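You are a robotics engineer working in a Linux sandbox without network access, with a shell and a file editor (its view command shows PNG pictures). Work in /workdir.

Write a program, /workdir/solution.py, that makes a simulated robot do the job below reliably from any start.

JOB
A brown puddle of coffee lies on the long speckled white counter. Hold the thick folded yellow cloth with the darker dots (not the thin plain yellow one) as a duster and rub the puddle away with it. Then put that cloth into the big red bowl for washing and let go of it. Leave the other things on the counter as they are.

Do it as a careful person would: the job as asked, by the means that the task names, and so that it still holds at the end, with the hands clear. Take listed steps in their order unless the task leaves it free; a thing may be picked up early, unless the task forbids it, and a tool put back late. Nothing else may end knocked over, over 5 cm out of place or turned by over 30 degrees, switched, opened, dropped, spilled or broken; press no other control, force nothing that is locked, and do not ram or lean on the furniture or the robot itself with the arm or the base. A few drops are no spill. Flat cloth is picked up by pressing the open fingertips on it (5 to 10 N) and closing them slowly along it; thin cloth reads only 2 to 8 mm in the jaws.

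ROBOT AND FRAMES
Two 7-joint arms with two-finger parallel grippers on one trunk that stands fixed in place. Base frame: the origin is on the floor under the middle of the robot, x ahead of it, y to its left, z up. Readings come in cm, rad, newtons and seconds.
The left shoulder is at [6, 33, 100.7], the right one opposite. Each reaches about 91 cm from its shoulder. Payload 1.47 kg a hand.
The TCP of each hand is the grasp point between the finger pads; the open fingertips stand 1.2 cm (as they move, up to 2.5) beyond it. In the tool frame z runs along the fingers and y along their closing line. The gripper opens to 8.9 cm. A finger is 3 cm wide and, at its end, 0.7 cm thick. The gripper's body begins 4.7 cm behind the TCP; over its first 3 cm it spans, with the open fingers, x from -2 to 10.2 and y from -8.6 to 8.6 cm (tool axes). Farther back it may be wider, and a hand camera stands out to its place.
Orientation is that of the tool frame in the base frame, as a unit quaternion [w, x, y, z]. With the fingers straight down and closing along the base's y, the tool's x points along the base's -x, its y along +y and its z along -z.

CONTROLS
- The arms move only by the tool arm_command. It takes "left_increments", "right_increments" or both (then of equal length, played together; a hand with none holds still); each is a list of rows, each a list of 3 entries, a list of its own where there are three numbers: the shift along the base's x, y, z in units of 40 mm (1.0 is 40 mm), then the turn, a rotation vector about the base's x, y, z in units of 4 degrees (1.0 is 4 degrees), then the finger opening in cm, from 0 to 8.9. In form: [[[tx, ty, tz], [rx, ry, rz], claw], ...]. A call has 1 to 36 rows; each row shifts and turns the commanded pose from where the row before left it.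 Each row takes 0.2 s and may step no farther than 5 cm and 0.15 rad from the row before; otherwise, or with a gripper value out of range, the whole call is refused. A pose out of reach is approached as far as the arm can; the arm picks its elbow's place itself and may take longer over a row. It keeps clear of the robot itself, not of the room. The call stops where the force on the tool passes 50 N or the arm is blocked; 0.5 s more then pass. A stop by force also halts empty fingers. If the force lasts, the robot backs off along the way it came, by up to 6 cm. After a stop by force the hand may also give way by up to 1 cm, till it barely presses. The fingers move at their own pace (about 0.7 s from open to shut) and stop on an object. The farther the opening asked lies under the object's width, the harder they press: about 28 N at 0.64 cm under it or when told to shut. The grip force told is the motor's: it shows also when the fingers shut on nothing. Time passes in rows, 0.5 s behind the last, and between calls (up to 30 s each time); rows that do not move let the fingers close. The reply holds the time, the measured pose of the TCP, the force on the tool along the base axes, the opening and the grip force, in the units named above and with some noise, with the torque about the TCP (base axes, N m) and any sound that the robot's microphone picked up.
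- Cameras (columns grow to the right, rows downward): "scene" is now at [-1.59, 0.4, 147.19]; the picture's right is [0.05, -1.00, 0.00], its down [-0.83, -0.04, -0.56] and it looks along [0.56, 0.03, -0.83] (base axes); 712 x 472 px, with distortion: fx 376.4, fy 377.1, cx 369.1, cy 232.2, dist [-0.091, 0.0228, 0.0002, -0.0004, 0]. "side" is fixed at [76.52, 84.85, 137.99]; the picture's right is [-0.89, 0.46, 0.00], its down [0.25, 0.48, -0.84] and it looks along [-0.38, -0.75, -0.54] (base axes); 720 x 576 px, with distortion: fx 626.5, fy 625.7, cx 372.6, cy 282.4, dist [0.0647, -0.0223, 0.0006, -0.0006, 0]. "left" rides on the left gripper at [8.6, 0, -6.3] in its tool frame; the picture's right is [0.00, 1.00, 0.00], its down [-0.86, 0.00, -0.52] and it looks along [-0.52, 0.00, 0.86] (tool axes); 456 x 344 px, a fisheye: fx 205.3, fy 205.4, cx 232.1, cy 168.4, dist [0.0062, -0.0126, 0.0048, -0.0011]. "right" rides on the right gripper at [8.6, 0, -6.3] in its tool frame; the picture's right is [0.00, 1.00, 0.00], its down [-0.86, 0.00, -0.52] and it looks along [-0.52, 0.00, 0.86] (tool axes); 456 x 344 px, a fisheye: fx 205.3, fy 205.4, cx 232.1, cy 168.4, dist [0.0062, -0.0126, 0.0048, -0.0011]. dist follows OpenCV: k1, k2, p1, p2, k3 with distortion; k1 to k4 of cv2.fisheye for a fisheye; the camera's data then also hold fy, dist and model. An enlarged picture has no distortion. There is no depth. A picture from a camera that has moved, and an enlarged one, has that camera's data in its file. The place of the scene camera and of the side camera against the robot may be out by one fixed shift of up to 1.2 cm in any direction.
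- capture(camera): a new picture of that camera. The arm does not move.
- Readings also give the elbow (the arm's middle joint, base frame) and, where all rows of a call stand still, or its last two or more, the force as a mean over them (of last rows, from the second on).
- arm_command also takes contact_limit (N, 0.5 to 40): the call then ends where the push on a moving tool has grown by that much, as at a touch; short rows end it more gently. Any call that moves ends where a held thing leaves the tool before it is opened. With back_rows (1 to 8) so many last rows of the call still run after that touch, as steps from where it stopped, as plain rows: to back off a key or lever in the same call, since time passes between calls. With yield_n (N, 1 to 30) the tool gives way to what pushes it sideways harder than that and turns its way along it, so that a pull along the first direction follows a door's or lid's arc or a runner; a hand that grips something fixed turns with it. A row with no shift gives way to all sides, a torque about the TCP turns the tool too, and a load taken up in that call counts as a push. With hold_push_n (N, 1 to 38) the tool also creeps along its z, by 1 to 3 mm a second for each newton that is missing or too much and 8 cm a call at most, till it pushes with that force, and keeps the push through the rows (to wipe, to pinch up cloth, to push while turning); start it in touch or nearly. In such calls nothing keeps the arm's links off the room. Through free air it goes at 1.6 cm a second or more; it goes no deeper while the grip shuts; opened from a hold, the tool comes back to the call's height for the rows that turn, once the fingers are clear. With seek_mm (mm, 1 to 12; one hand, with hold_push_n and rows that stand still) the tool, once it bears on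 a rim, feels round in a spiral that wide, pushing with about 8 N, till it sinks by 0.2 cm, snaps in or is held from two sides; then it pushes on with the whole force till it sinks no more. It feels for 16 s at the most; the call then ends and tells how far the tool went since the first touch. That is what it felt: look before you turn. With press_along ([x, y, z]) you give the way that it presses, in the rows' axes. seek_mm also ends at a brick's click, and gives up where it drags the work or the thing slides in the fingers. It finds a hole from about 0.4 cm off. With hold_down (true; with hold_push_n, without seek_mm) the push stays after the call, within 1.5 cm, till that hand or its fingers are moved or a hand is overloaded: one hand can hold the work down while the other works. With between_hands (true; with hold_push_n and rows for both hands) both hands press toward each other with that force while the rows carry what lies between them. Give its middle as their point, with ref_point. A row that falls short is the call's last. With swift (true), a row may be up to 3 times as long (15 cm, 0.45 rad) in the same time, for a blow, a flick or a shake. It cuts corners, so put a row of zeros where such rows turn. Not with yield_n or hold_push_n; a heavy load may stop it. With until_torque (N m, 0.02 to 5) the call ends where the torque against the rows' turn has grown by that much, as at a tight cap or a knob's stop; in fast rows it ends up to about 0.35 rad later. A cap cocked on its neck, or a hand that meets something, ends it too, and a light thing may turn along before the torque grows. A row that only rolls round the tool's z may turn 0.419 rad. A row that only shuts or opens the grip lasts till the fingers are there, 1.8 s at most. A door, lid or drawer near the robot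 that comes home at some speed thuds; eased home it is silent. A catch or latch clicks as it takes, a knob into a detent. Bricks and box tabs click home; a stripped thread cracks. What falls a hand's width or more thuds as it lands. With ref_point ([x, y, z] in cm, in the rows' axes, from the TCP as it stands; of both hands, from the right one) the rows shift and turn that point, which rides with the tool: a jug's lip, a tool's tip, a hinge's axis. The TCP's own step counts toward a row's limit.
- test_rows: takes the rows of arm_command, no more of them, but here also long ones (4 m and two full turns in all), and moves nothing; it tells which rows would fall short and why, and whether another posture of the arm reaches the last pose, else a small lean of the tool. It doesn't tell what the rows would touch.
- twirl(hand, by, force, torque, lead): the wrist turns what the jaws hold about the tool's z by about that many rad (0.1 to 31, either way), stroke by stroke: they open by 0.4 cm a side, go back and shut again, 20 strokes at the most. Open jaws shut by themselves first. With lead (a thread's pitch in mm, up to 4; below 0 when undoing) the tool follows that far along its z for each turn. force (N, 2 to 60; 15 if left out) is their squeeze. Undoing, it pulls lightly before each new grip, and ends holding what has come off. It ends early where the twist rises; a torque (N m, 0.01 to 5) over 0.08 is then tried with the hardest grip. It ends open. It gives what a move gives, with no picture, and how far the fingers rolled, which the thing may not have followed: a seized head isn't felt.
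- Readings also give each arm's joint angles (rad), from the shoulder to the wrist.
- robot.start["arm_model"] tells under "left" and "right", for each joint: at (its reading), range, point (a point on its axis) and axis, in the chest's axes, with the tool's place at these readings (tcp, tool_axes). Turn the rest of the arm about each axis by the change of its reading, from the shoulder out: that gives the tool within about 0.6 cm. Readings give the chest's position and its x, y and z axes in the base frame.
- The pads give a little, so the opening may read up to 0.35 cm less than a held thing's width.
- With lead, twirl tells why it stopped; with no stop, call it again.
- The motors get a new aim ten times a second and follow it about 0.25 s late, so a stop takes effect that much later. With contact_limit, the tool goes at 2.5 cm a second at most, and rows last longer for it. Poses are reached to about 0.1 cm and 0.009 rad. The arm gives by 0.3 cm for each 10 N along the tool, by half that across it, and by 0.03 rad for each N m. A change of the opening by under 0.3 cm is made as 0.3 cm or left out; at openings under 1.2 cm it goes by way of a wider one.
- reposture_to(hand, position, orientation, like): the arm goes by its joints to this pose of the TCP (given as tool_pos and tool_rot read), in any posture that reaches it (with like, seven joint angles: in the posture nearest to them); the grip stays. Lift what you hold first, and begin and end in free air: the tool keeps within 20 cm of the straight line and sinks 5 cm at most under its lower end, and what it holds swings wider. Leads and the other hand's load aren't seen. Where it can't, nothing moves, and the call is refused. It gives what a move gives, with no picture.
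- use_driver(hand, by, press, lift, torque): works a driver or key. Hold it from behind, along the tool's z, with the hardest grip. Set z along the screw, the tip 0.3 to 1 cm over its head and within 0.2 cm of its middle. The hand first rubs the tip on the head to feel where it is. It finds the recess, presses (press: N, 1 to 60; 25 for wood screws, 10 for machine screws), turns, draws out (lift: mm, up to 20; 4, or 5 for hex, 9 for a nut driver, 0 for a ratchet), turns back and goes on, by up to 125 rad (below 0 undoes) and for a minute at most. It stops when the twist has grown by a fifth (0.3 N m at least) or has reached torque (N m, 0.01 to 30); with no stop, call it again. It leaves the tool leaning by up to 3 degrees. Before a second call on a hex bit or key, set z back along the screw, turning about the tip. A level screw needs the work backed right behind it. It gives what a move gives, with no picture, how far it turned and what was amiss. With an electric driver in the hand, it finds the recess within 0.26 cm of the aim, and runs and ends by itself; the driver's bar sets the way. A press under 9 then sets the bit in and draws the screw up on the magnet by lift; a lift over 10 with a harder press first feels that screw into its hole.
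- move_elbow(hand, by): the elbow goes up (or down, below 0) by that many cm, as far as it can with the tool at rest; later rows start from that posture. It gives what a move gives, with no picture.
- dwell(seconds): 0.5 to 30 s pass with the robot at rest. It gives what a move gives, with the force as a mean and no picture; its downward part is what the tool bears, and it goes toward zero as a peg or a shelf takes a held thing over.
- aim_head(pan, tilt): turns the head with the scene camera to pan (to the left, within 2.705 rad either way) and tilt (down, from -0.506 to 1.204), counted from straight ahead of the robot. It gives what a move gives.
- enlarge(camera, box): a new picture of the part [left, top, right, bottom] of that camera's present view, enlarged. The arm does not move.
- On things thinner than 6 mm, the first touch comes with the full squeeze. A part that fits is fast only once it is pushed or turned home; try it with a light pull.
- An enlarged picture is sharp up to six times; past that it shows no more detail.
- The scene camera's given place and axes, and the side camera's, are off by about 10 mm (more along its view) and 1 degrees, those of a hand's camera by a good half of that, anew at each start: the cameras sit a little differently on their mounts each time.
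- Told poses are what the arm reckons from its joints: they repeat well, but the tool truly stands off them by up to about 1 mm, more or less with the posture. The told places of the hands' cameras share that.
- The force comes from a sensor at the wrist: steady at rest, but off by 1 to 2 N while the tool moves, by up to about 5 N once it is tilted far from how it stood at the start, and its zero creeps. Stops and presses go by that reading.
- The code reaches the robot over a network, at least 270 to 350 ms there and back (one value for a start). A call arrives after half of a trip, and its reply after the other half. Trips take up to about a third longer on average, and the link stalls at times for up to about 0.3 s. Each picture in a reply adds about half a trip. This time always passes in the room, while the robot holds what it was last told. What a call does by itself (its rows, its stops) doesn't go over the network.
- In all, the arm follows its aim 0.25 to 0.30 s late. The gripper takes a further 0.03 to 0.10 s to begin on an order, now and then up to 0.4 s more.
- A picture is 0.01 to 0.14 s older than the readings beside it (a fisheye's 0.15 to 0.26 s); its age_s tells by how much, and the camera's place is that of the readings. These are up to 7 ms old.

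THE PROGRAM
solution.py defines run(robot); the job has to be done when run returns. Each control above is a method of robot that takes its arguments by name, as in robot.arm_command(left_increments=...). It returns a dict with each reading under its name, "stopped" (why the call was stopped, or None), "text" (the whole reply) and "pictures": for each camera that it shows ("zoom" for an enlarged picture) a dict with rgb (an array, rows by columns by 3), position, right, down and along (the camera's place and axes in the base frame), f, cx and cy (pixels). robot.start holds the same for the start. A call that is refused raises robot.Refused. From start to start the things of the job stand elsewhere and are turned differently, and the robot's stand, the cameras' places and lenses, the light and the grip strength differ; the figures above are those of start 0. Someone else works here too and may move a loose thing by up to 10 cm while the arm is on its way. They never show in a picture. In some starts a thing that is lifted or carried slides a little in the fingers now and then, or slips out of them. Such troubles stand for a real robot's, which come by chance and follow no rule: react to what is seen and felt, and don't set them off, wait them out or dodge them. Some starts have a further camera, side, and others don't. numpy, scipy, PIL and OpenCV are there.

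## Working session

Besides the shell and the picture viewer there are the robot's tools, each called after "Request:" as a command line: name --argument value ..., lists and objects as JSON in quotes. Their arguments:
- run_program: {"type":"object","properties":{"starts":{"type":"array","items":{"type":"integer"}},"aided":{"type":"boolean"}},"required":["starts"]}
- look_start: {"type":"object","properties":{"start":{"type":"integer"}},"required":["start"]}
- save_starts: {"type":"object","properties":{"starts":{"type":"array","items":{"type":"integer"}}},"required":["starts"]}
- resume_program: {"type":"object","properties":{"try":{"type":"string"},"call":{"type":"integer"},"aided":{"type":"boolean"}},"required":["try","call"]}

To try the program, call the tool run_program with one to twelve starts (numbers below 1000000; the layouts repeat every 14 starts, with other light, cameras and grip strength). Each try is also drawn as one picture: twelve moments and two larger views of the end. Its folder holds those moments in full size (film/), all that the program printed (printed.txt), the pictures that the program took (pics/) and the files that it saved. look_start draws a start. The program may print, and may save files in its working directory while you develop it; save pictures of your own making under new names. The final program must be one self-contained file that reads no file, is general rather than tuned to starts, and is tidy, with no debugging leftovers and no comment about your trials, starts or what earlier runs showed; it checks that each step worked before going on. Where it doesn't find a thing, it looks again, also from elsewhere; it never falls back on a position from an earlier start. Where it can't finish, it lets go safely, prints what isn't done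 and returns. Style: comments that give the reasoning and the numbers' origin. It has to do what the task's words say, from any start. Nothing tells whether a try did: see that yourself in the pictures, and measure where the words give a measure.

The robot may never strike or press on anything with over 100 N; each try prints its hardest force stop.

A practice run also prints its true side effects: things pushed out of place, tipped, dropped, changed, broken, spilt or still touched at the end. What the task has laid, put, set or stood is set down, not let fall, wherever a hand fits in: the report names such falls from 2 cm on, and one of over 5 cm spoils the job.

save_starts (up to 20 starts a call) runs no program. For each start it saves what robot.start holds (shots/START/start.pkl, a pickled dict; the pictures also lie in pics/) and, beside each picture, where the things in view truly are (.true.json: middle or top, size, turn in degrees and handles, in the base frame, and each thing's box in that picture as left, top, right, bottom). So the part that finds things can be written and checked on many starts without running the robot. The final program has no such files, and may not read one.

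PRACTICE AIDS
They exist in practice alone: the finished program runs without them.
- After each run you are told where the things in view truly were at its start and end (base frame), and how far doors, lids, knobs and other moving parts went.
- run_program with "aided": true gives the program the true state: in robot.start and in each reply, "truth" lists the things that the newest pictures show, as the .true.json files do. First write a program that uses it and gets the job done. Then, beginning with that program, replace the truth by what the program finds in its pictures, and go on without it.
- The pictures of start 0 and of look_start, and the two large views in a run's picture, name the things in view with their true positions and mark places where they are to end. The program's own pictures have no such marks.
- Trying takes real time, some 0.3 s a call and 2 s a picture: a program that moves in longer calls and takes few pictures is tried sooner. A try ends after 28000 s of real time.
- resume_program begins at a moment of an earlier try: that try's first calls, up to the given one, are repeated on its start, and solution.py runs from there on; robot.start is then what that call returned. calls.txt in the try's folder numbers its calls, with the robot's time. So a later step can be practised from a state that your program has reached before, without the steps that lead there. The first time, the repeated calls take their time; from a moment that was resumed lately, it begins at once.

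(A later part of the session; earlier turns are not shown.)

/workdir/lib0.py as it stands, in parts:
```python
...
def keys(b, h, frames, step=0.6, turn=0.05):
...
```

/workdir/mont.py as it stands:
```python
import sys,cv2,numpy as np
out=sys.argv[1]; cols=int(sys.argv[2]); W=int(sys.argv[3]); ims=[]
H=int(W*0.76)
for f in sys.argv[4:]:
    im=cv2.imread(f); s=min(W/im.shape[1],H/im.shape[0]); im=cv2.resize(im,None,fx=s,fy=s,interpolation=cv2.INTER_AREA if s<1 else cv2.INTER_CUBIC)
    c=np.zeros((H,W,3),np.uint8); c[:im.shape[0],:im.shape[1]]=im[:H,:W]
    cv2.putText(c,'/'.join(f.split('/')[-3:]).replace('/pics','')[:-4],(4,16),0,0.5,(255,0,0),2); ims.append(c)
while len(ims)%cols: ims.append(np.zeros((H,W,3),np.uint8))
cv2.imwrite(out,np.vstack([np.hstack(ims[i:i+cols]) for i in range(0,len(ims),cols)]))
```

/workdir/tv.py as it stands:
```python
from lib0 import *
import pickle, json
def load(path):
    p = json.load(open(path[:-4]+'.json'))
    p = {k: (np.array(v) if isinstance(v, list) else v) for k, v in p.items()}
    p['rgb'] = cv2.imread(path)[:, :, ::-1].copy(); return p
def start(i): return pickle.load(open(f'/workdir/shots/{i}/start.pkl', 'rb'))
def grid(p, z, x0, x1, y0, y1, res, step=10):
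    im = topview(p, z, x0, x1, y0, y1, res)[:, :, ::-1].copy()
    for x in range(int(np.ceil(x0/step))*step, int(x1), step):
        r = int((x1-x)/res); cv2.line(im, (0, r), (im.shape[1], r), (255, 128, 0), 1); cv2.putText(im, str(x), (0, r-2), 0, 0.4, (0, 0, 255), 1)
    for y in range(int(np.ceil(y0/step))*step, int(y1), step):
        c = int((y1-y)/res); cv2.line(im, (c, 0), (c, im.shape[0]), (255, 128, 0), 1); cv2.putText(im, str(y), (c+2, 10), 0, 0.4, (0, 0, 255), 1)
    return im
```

```bash
cd /workdir; ls runs/008_start0/pics | grep png; python3 mont.py v/a.png 4 480 runs/008_start0/pics/*zoom.png runs/008_start4/pics/*zoom.png; cat runs/008_start0/printed.txt
```

```text
000_left.png
000_right.png
000_scene.png
000_side.png
008_right.png
017_left.png
021_left.png
024_left.png
025_side.png
026_zoom.png
028_left.png
029_side.png
030_zoom.png
034_left.png
035_side.png
037_zoom.png
040_side.png
041_zoom.png
046_left.png
047_side.png
048_zoom.png
050_right.png
051_side.png
053_zoom.png
056_left.png
059_left.png
060_side.png
061_zoom.png
065_left.png
066_side.png
067_zoom.png
slid    t 12 p [46.39, -11.97, 83.19] F [1.0, -1.5, 6.3] T [-0.17, 0.04, 0.02] w 8.96 g 1.0 
   cloth [46.8, -13.4, 81.0] 87.0 0 [79.9, 82.1]
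every row is in reach
[1.131, -0.007, 0.108, 2.185, -0.876, 0.916, 0.208] [7.6, 28.2, 129.99]
every row is in reach
[1.306, 0.494, 0.04, 2.098, -1.471, 1.028, 0.925] [10.59, 15.11, 123.99]
near    t 29 p [39.17, -13.44, 81.35] F [0.0, -1.7, 1.0] T [0.13, 0.12, 0.21] w 7.0 g 0.1 
in      t 32 p [41.16, -13.43, 81.26] F [-0.3, -1.5, 1.5] T [0.15, 0.16, 0.22] w 7.0 g 0.1 stopped in row 9 (left hand): the force on the tool changed 
edge [ 40.995536   -13.40982845  77.30618479]
under   t 35 p [40.48, -13.35, 84.0] F [0.0, -1.7, 1.0] T [0.13, 0.15, 0.2] w 3.25 g 0.0 
   cloth [47.4, -13.4, 82.3] 88.0 0 [79.9, 84.6]
shut    t 39 p [40.13, -13.43, 83.65] F [-0.1, -1.5, 1.0] T [0.12, 0.12, 0.18] w 2.04 g 27.7 
   cloth [47.6, -13.4, 82.3] 89.0 1 [79.9, 84.7]
hinge [ 44.02800333 -13.43551344  81.40154728]
tilted  t 43 p [46.7, -13.5, 86.17] F [-0.3, -1.3, 0.4] T [0.16, 0.03, 0.08] w 2.04 g 27.9 
touch   t 45 p [46.75, -13.44, 85.73] F [-0.2, -0.8, 1.0] T [0.15, -0.01, 0.06] w 2.04 g 28.2 stopped in row 4 (left hand): the force on the tool changed 
   cloth [52.2, -13.3, 83.2] 90.0 0 [79.9, 86.5]
wipe    t 53 p [46.86, -13.42, 85.71] F [-0.4, 0.2, 6.2] T [0.4, -0.14, 0.12] w 2.04 g 27.5 
wipe    t 59 p [46.88, -13.42, 85.71] F [-0.7, 0.8, 6.6] T [0.38, -0.12, 0.14] w 2.04 g 27.9 
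wipe    t 65 p [46.89, -13.45, 85.7] F [-0.1, 0.5, 6.0] T [0.38, -0.15, 0.11] w 2.04 g 28.0 
   cloth [52.4, -13.3, 83.1] 90.0 0 [79.9, 86.4]
lifted  t 70 p [50.76, -13.43, 103.29] F [0.3, -1.1, 0.0] T [0.16, 0.09, 0.09] w 2.04 g 28.6 
   cloth [51.3, -13.3, 94.7] 90.0 73 [85.4, 104.1]
over    t 76 p [46.12, 35.92, 105.04] F [0.0, -1.2, 0.0] T [0.16, 0.04, 0.08] w 2.0 g 27.7 
   cloth [47.0, 35.9, 96.0] 90.0 71 [86.7, 105.3]
in      t 82 p [46.24, 35.88, 93.06] F [0.4, -1.0, 1.7] T [0.19, -0.02, 0.08] w 2.0 g 28.3 stopped in row 27 (left hand): the force on the tool changed
   cloth [49.6, 35.9, 85.9] 90.0 28 [78.5, 93.3]
   cloth [49.6, 35.9, 85.2] 90.0 28 [78.5, 91.8]
```

View /workdir/v/a.png

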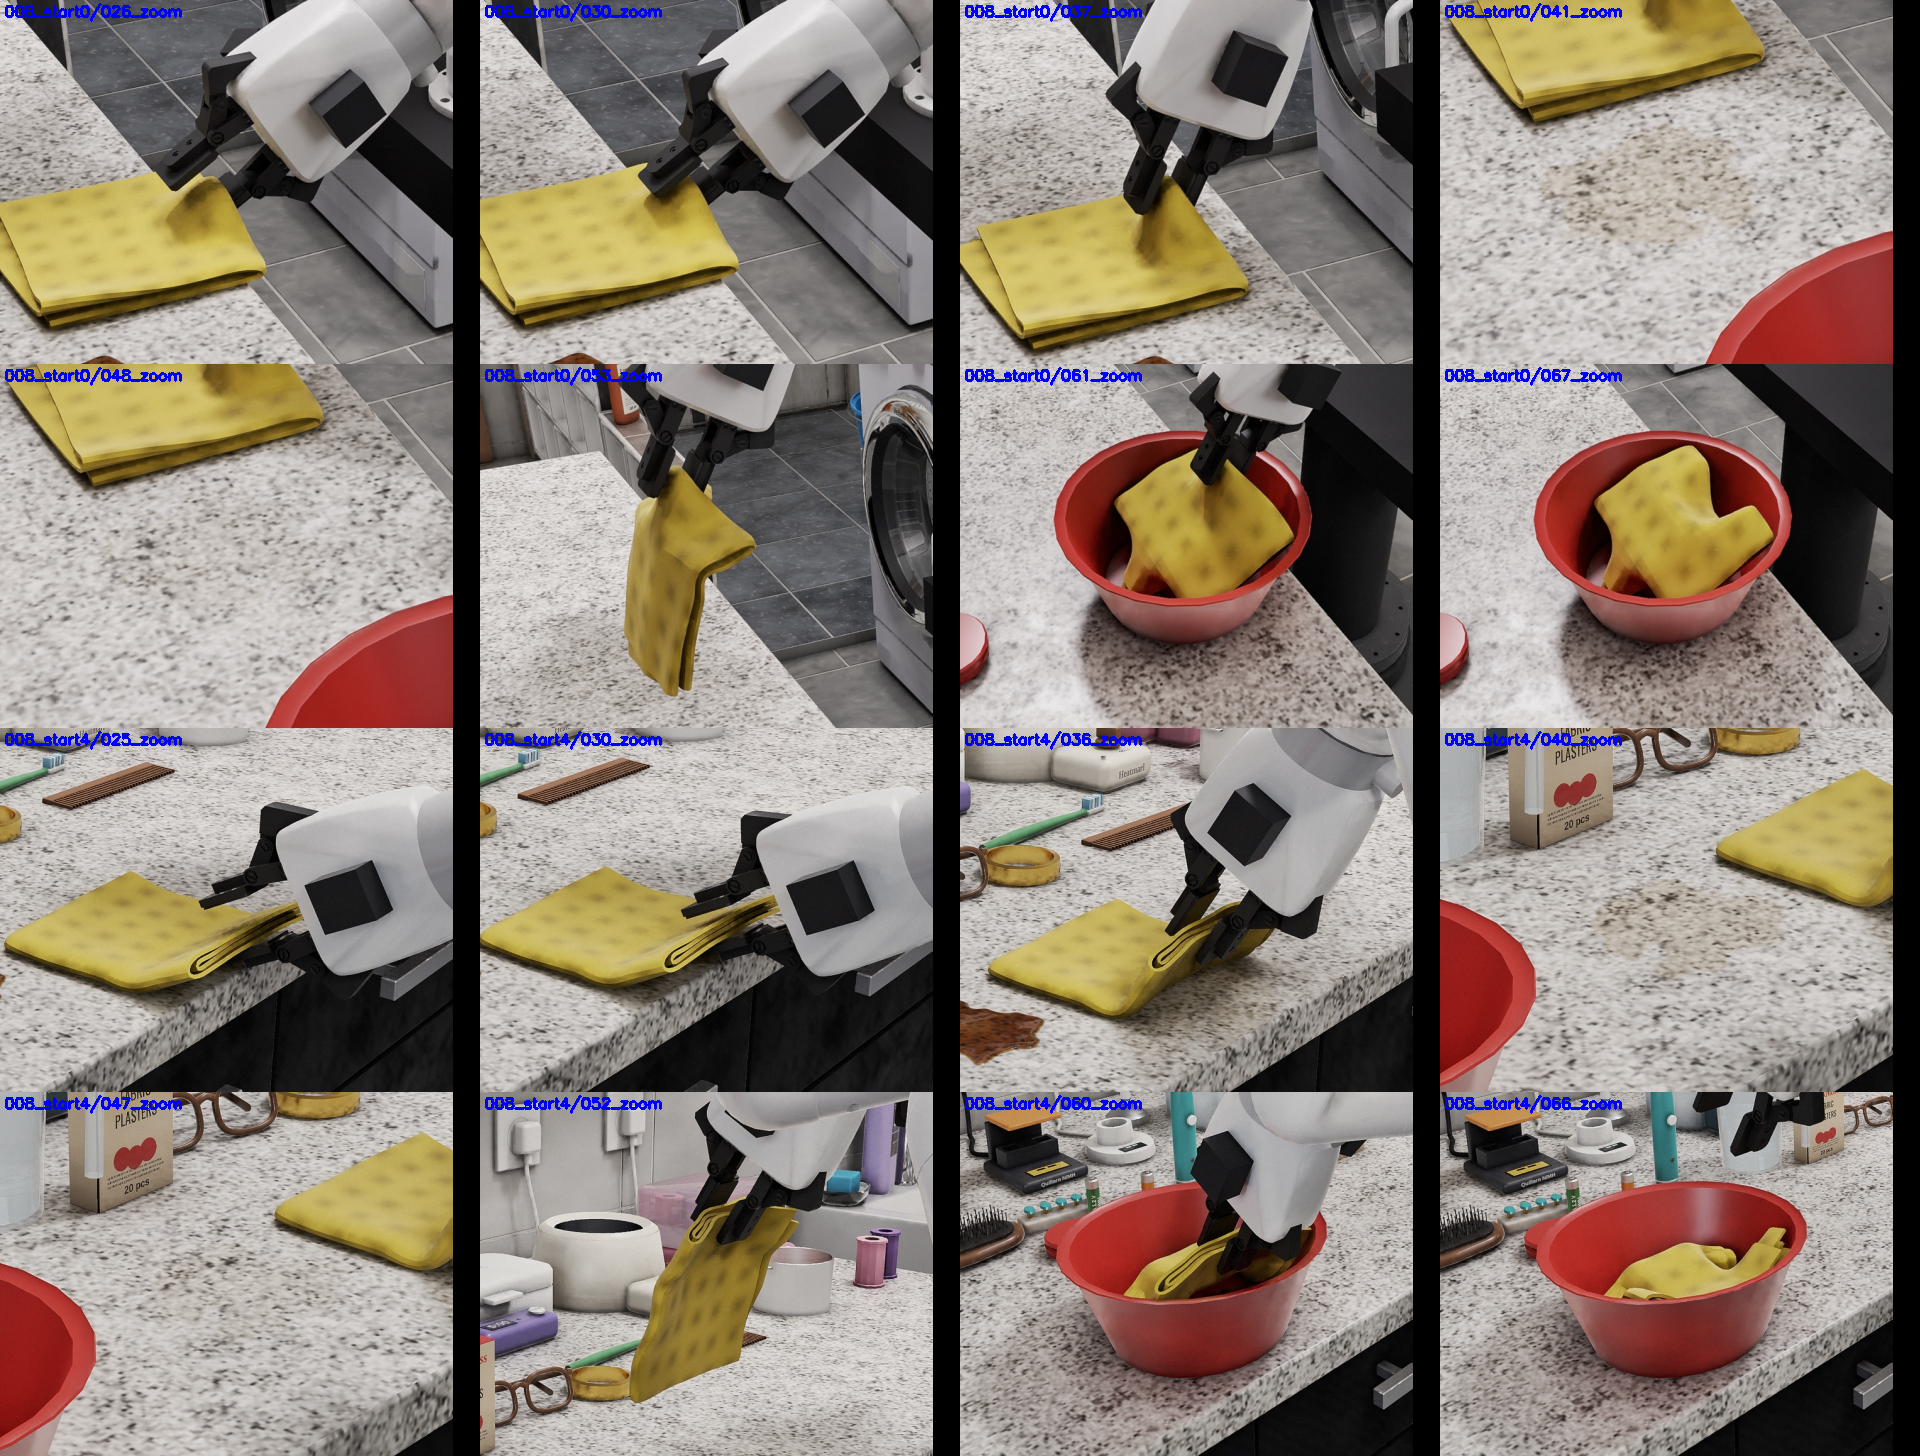

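```bash
cd /workdir; python3 mont.py v/a.png 4 500 $(for i in 0 1 2 3 4 5 6 7 8 9 10 11 12 13 14 15; do ls shots/$i/pics/*scene.png; done); cat shots/0/pics/000_scene.true.json | head -c 2500; python3 -c "
from tv import *
s=start(0); print([k for k in s]); print({k:(v if k!='rgb' else v.shape) for k,v in s['pictures']['left'].items()})"
```

```text
{"time_s": 0.0, "things": [{"name": "folded cleaning cloth", "centre": [52.3, -37.7, 81.0], "size": [16.1, 16.8, 2.0], "yaw": 95.0, "tilt": 0, "foot_top_z": [79.9, 82.1], "box": [503, 173, 588, 233]}, {"name": "drip bowl", "centre": [51.1, 35.8, 84.5], "size": [22.4, 21.8, 9.1], "yaw": 109.0, "tilt": 0, "foot_top_z": [80.0, 89.1], "box": [163, 140, 267, 227]}, {"name": "worn toothbrush head", "centre": [75.8, 18.0, 99.2], "size": [1.4, 1.8, 7.0], "yaw": -90.0, "tilt": 0, "foot_top_z": [95.6, 102.7], "box": [300, 51, 311, 80]}]}['stopped', 'text', 'clock', 'left_tool_pos', 'left_tool_rot', 'left_contact_force', 'left_ft_torque', 'left_gripper_width', 'left_grasp_force', 'left_joint angles', 'left_elbow', 'right_tool_pos', 'right_tool_rot', 'right_contact_force', 'right_ft_torque', 'right_gripper_width', 'right_grasp_force', 'right_joint angles', 'right_elbow', 'chest position', 'chest axes', 'head pan, tilt', 'pictures', 'arm_model']
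{'position': array([ 26.8 ,  16.47, 118.72]), 'right': array([ 4.0e-04,  1.0e+00, -1.2e-03]), 'down': array([8.564e-01, 3.000e-04, 5.164e-01]), 'along': array([ 0.5164, -0.0012, -0.8564]), 'f': 205.3, 'cx': 232.1, 'cy': 168.4, 'fy': 205.4, 'dist': array([ 0.0062, -0.0126,  0.0048, -0.0011]), 'model': 'fisheye', 'age_s': 0.21, 'rgb': (344, 456, 3)}
```

View /workdir/v/a.png

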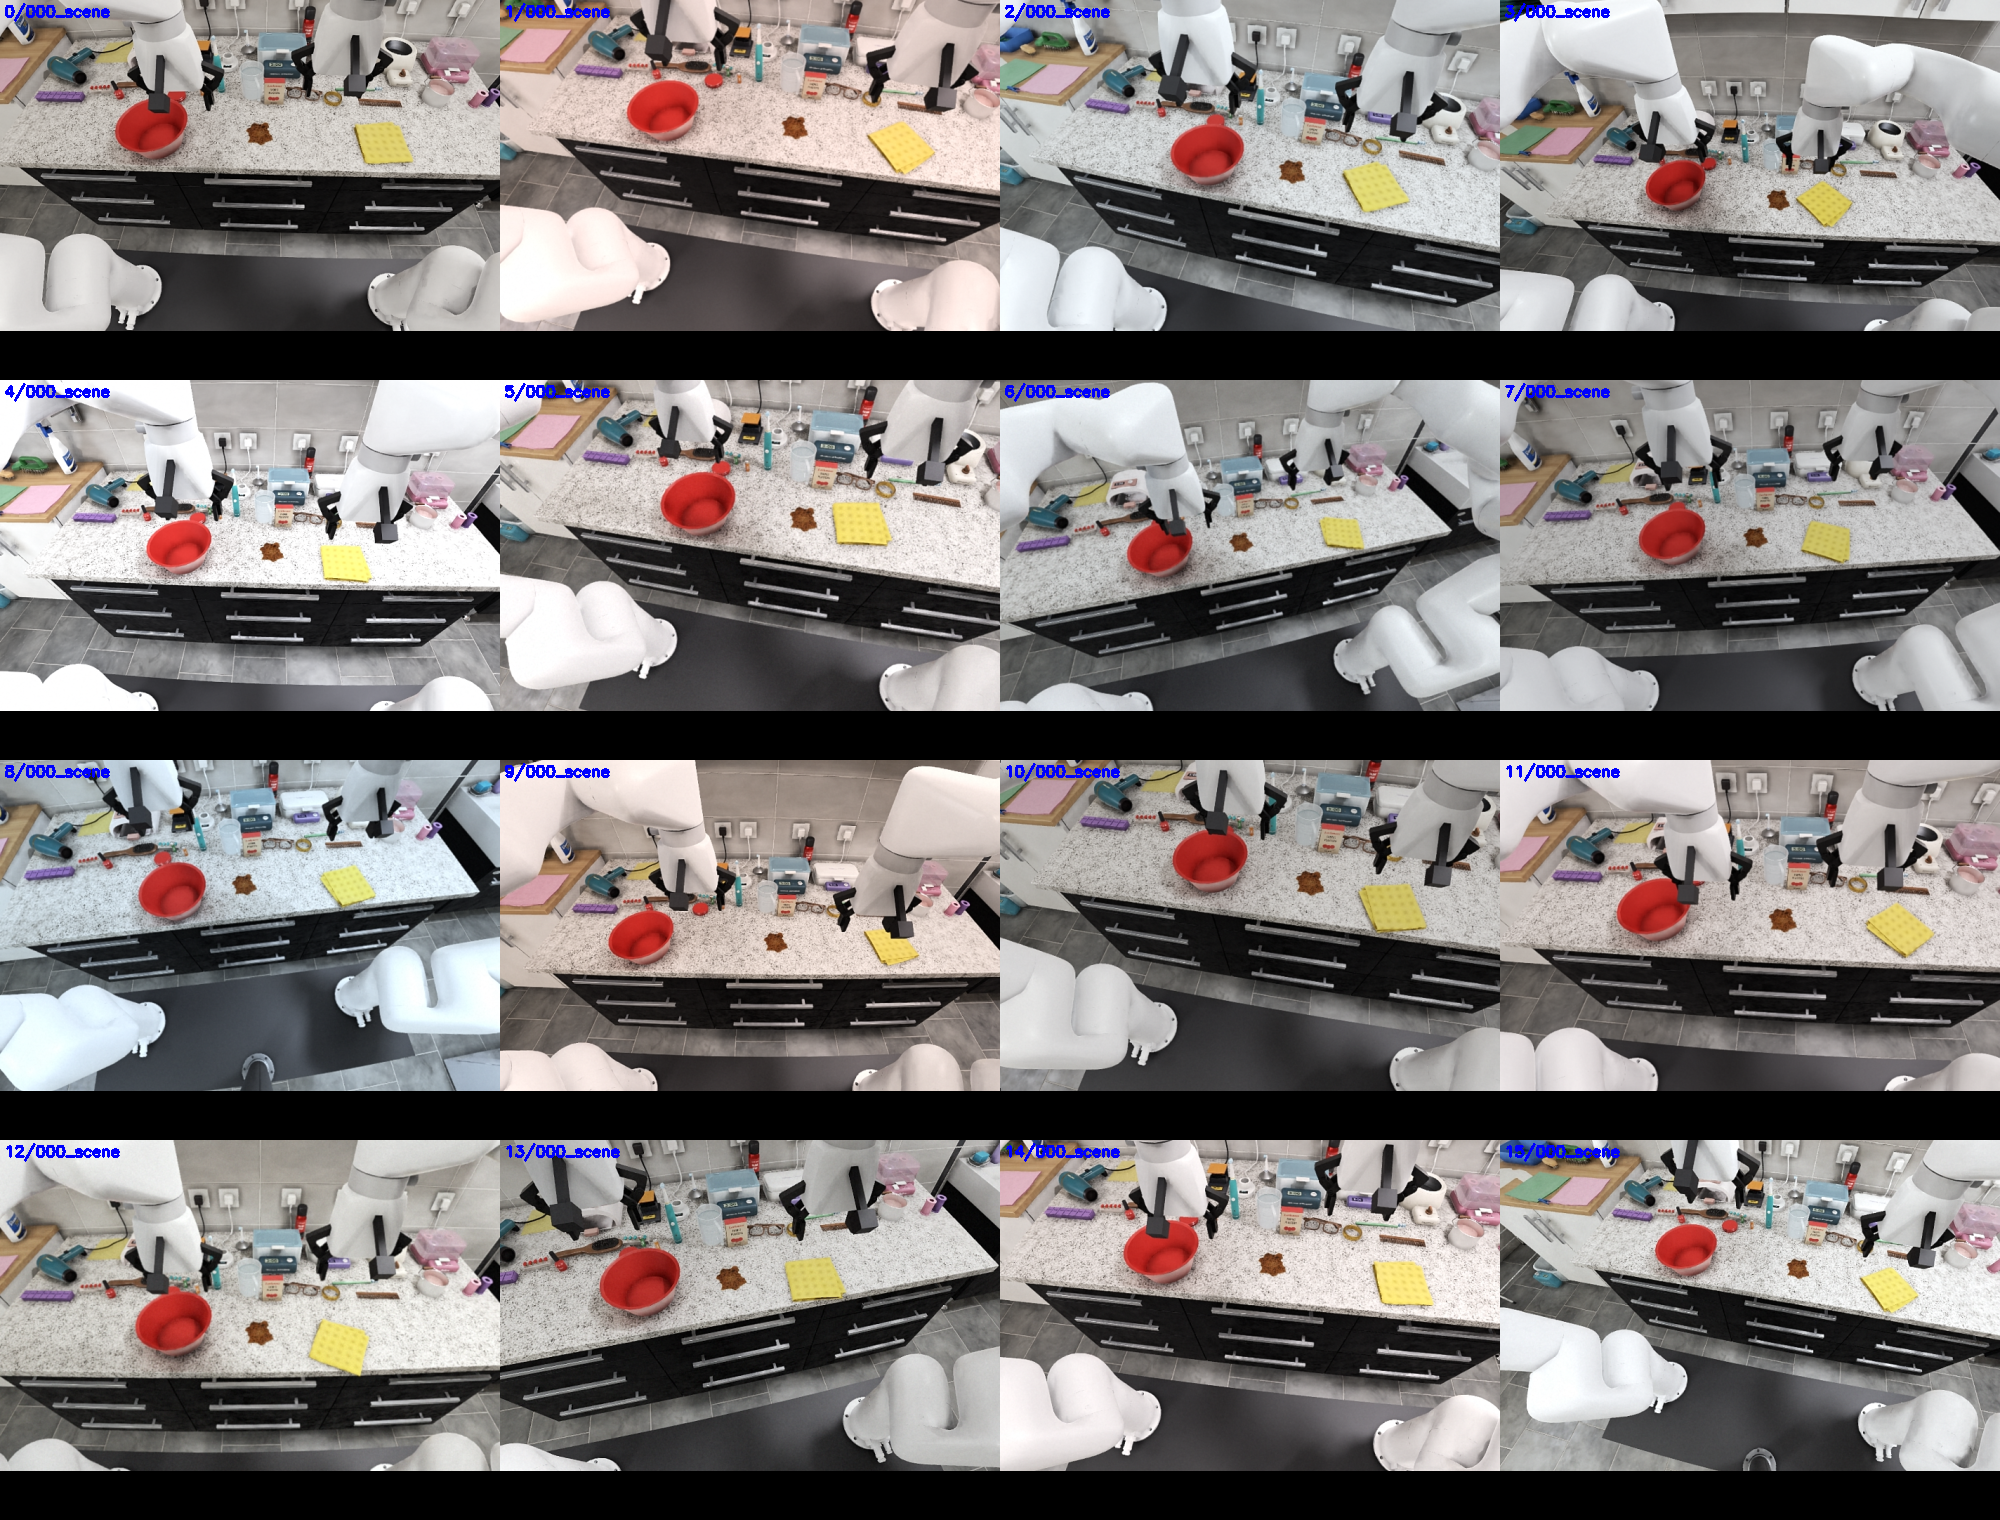

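```bash
cd /workdir; python3 mont.py v/a.png 5 400 $(for i in 0 1 2 3 4 5 6 7 8 9; do ls shots/$i/pics/*right.png; done) $(for i in 0 1 2 3 4 5 6 7 8 9; do ls shots/$i/pics/*left.png; done); python3 -c "
from tv import *
for i in range(20):
    s=start(i); t=json.load(open(f'shots/{i}/pics/000_scene.true.json'))['things']
    print(i, s['left_tool_pos'], s['right_tool_pos'], s['head pan, tilt'], list(s['pictures']), [(a['centre'][:2],a['yaw']) for a in t[:2]])"
```

```text
0 [35.5, 16.5, 112.46] [37.19, -12.14, 114.97] [0.045, 0.977] ['scene', 'right', 'left', 'side'] [([52.3, -37.7], 95.0), ([51.1, 35.8], 109.0)]
1 [34.62, 18.24, 119.57] [34.55, -18.51, 116.44] [0.147, 1.028] ['scene', 'right', 'left', 'side'] [([52.3, -37.0], -56.0), ([50.6, 39.3], -78.0)]
2 [34.41, 18.68, 119.98] [37.71, -10.63, 117.03] [0.201, 0.857] ['scene', 'right', 'left', 'side'] [([54.8, -23.3], 117.0), ([51.0, 29.1], -5.0)]
3 [33.23, 20.71, 118.09] [38.26, -8.4, 111.87] [0.065, 0.784] ['scene', 'right', 'left', 'side'] [([49.3, -20.3], -48.0), ([49.7, 36.6], -3.0)]
4 [36.29, 14.68, 118.09] [35.01, -17.5, 115.07] [0.04, 0.801] ['scene', 'right', 'left', 'side'] [([55.1, -28.9], -2.0), ([55.9, 30.0], -89.0)]
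5 [40.12, 23.01, 110.74] [35.65, -16.19, 115.59] [0.192, 1.004] ['scene', 'right', 'left', 'side'] [([51.1, -20.1], 9.0), ([45.5, 29.6], 5.0)]
6 [38.53, 6.98, 110.43] [42.51, -24.54, 114.8] [-0.236, 0.874] ['scene', 'right', 'left', 'side'] [([50.6, -48.3], 162.0), ([53.0, 21.0], -8.0)]
7 [37.65, 10.49, 119.07] [42.92, -25.04, 115.63] [-0.059, 0.899] ['scene', 'right', 'left', 'side'] [([51.2, -28.6], -23.0), ([52.0, 25.8], 72.0)]
8 [37.13, 12.38, 118.36] [36.85, -27.99, 112.53] [-0.106, 1.077] ['scene', 'right', 'left', 'side'] [([44.5, -40.6], -168.0), ([45.2, 21.5], -85.0)]
9 [36.95, 12.99, 116.14] [32.0, -22.59, 115.31] [0.016, 0.806] ['scene', 'right', 'left', 'side'] [([53.5, -52.5], -80.0), ([51.4, 40.6], -85.0)]
10 [36.79, 13.53, 114.65] [35.11, -17.31, 111.37] [0.178, 1.019] ['scene', 'right', 'left', 'side'] [([49.5, -26.7], -166.0), ([53.8, 28.2], -178.0)]
11 [36.83, 13.3, 110.64] [36.52, -14.02, 115.41] [0.073, 0.901] ['scene', 'right', 'left', 'side'] [([53.0, -39.0], -143.0), ([52.0, 36.5], -83.0)]
12 [36.88, 13.17, 113.91] [34.92, -17.74, 118.41] [-0.009, 0.831] ['scene', 'right', 'left', 'side'] [([44.6, -27.2], 66.0), ([49.0, 23.0], 180.0)]
13 [36.93, 13.07, 119.52] [32.17, -22.47, 116.25] [-0.244, 0.949] ['scene', 'right', 'left', 'side'] [([48.7, -32.5], -6.0), ([54.0, 18.0], 180.0)]
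14 [34.65, 18.28, 112.24] [37.18, -12.14, 117.52] [0.113, 0.997] ['scene', 'right', 'left', 'side'] [([52.3, -37.7], 95.0), ([51.1, 35.8], 109.0)]
15 [34.82, 17.99, 120.96] [34.68, -18.2, 113.64] [0.201, 1.052] ['scene', 'right', 'left', 'side'] [([52.3, -37.0], -56.0), ([50.6, 39.3], -78.0)]
16 [36.52, 14.15, 114.6] [35.62, -16.14, 120.71] [0.075, 0.99] ['scene', 'right', 'left', 'side'] [([54.8, -23.3], 117.0), ([51.0, 29.1], -5.0)]
17 [35.96, 15.44, 117.76] [36.69, -13.65, 112.5] [0.023, 0.801] ['scene', 'right', 'left', 'side'] [([49.3, -20.3], -48.0), ([49.7, 36.6], -3.0)]
18 [37.26, 12.07, 120.46] [36.96, -13.01, 115.02] [0.164, 1.03] ['scene', 'right', 'left', 'side'] [([55.1, -28.9], -2.0), ([55.9, 30.0], -89.0)]
19 [36.52, 14.12, 120.06] [37.03, -12.82, 111.95] [0.281, 0.953] ['scene', 'right', 'left', 'side'] [([51.1, -20.1], 9.0), ([45.5, 29.6], 5.0)]
```

View /workdir/v/a.png

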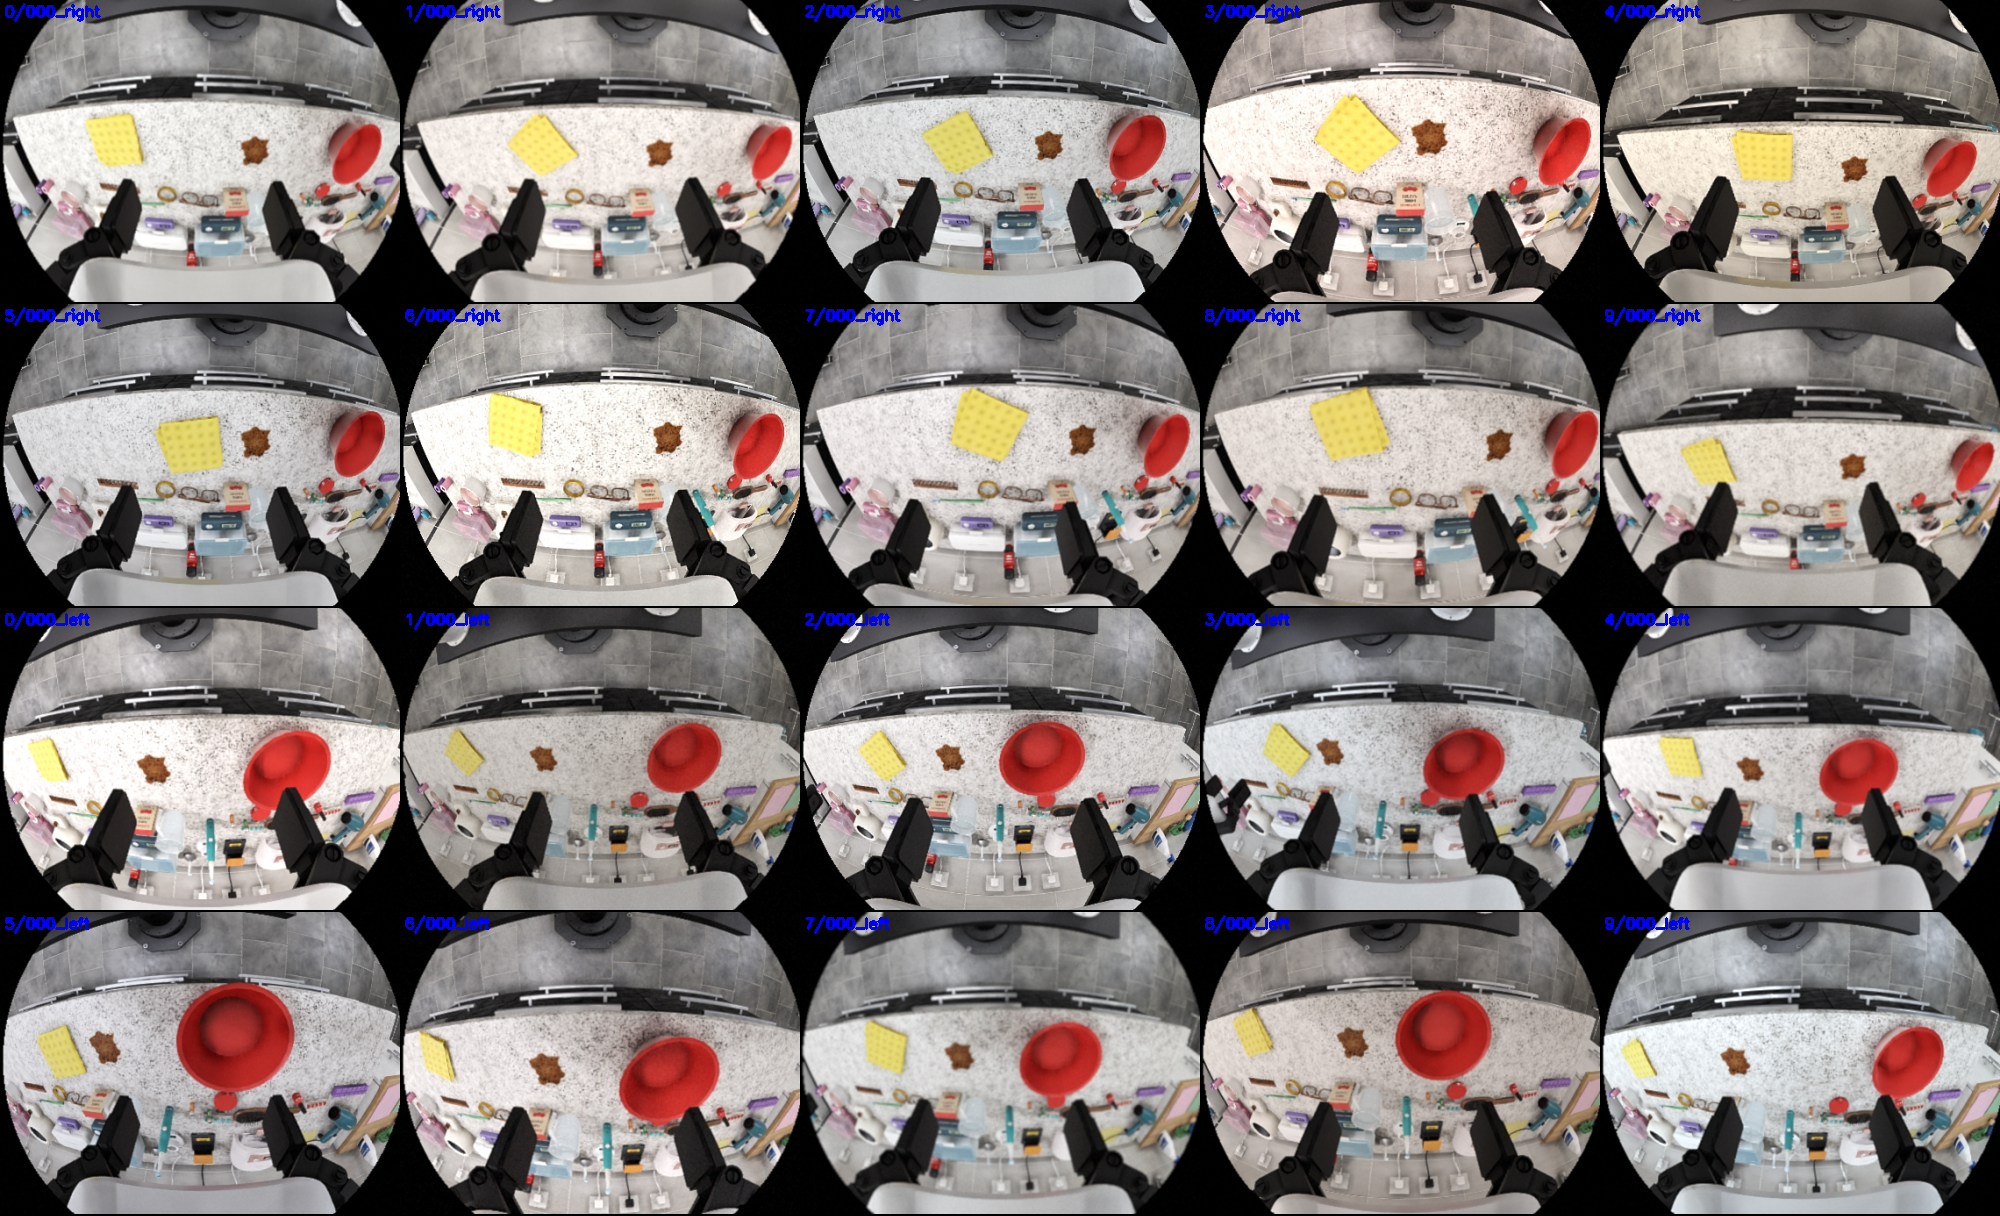

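```bash
cd /workdir; python3 mont.py v/a.png 5 400 runs/008_start0/pics/0{08,17,21,24,28,34,46,50,56,59,65}_{left,right}.png 2>/dev/null || python3 mont.py v/a.png 5 400 $(ls runs/008_start0/pics/*_{left,right}.png | grep -v 000_ | sort) $(ls runs/008_start8/pics/*_{left,right}.png | grep -v 000_ | sort | tail -9); cat kin.py; python3 -c "
from tv import *
s=start(0); print([j['range'] for j in s['arm_model']['left']['joints']] if 'joints' in s['arm_model']['left'] else s['arm_model']['left'].keys())"
```

```text
from tv import *
M = start(0)['arm_model']; CH = np.array([0, 0, 100.7])
def fk(h, q):
    m = M[h]; R = np.eye(3); t = np.zeros(3); pts = []; axs = []
    for a, p, q0, qi in zip(m['axis'], m['point'], m['at'], q):
        a = np.array(a); a = a/np.linalg.norm(a); p = np.array(p)
        pts.append(R@p+t+CH); axs.append(R@a)
        Ri = Rot.from_rotvec(a*(qi-q0)).as_matrix()
        t = R@(p-Ri@p)+t; R = R@Ri
    return R@np.array(m['tcp'])+t+CH, R@np.array(m['tool_axes']).T, np.array(pts), np.array(axs)
def ik(h, p, R, q, it=100):
    q = np.array(q, float); R = R.as_matrix()
    for _ in range(it):
        P, Rc, pts, axs = fk(h, q)
        e = np.r_[(p-P)/30, Rot.from_matrix(R@Rc.T).as_rotvec()]
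        if np.linalg.norm(e) < 1e-4: return q, True
        J = np.vstack([np.cross(axs, P-pts).T/30, axs.T])
        dq = J.T@np.linalg.solve(J@J.T+1e-3*np.eye(6), e); q += dq*min(1, 0.3/np.abs(dq).max())
    return q, False
def aim(yaw, pitch, roll):
    # fingers point along yaw, pitched down; roll=+1: camera on the left side
    return Rot.from_euler('z', yaw, degrees=True)*Rot.from_euler('y', pitch-90, degrees=True)*down(-90*roll)
def follow(h, poses, q):
    P, R, _, _ = fk(h, q); R = Rot.from_matrix(R)
    for p, R1 in poses:
        rv = (R1*R.inv()).as_rotvec()
        for s in np.linspace(0, 1, 21)[1:]:
            q, ok = ik(h, P+(np.array(p)-P)*s, Rot.from_rotvec(rv*s)*R, q)
        P = np.array(p, float); R = R1
        _, _, pts, _ = fk(h, q)
        print(ok, np.round(q, 2), 'elbow', pts[3].round(), 'wrist', pts[4].round())
    return q
if __name__ == '__main__':
    print(np.round(aim(0, 10, 1).as_matrix(), 2))
    for roll in (1, -1):
      for yaw in (0, -25):
        print('left', roll, yaw)
        follow('left', [([35, 0, 100], aim(yaw, 90, roll)), ([30, -10, 95], aim(yaw, 45, roll)), ([27, -15, 84], aim(yaw, 15, roll)), ([32, -17, 81], aim(yaw, 15, roll)),
           ([40, -17, 90], aim(yaw, 45, roll)), ([45, 0, 90], aim(0, 45, roll)), ([45, 10, 105], aim(60, 45, roll)), ([47, 30, 93], aim(60, 40, roll))], M['left']['at'])
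dict_keys(['at', 'range', 'point', 'axis', 'slides', 'tcp', 'tool_axes'])
```

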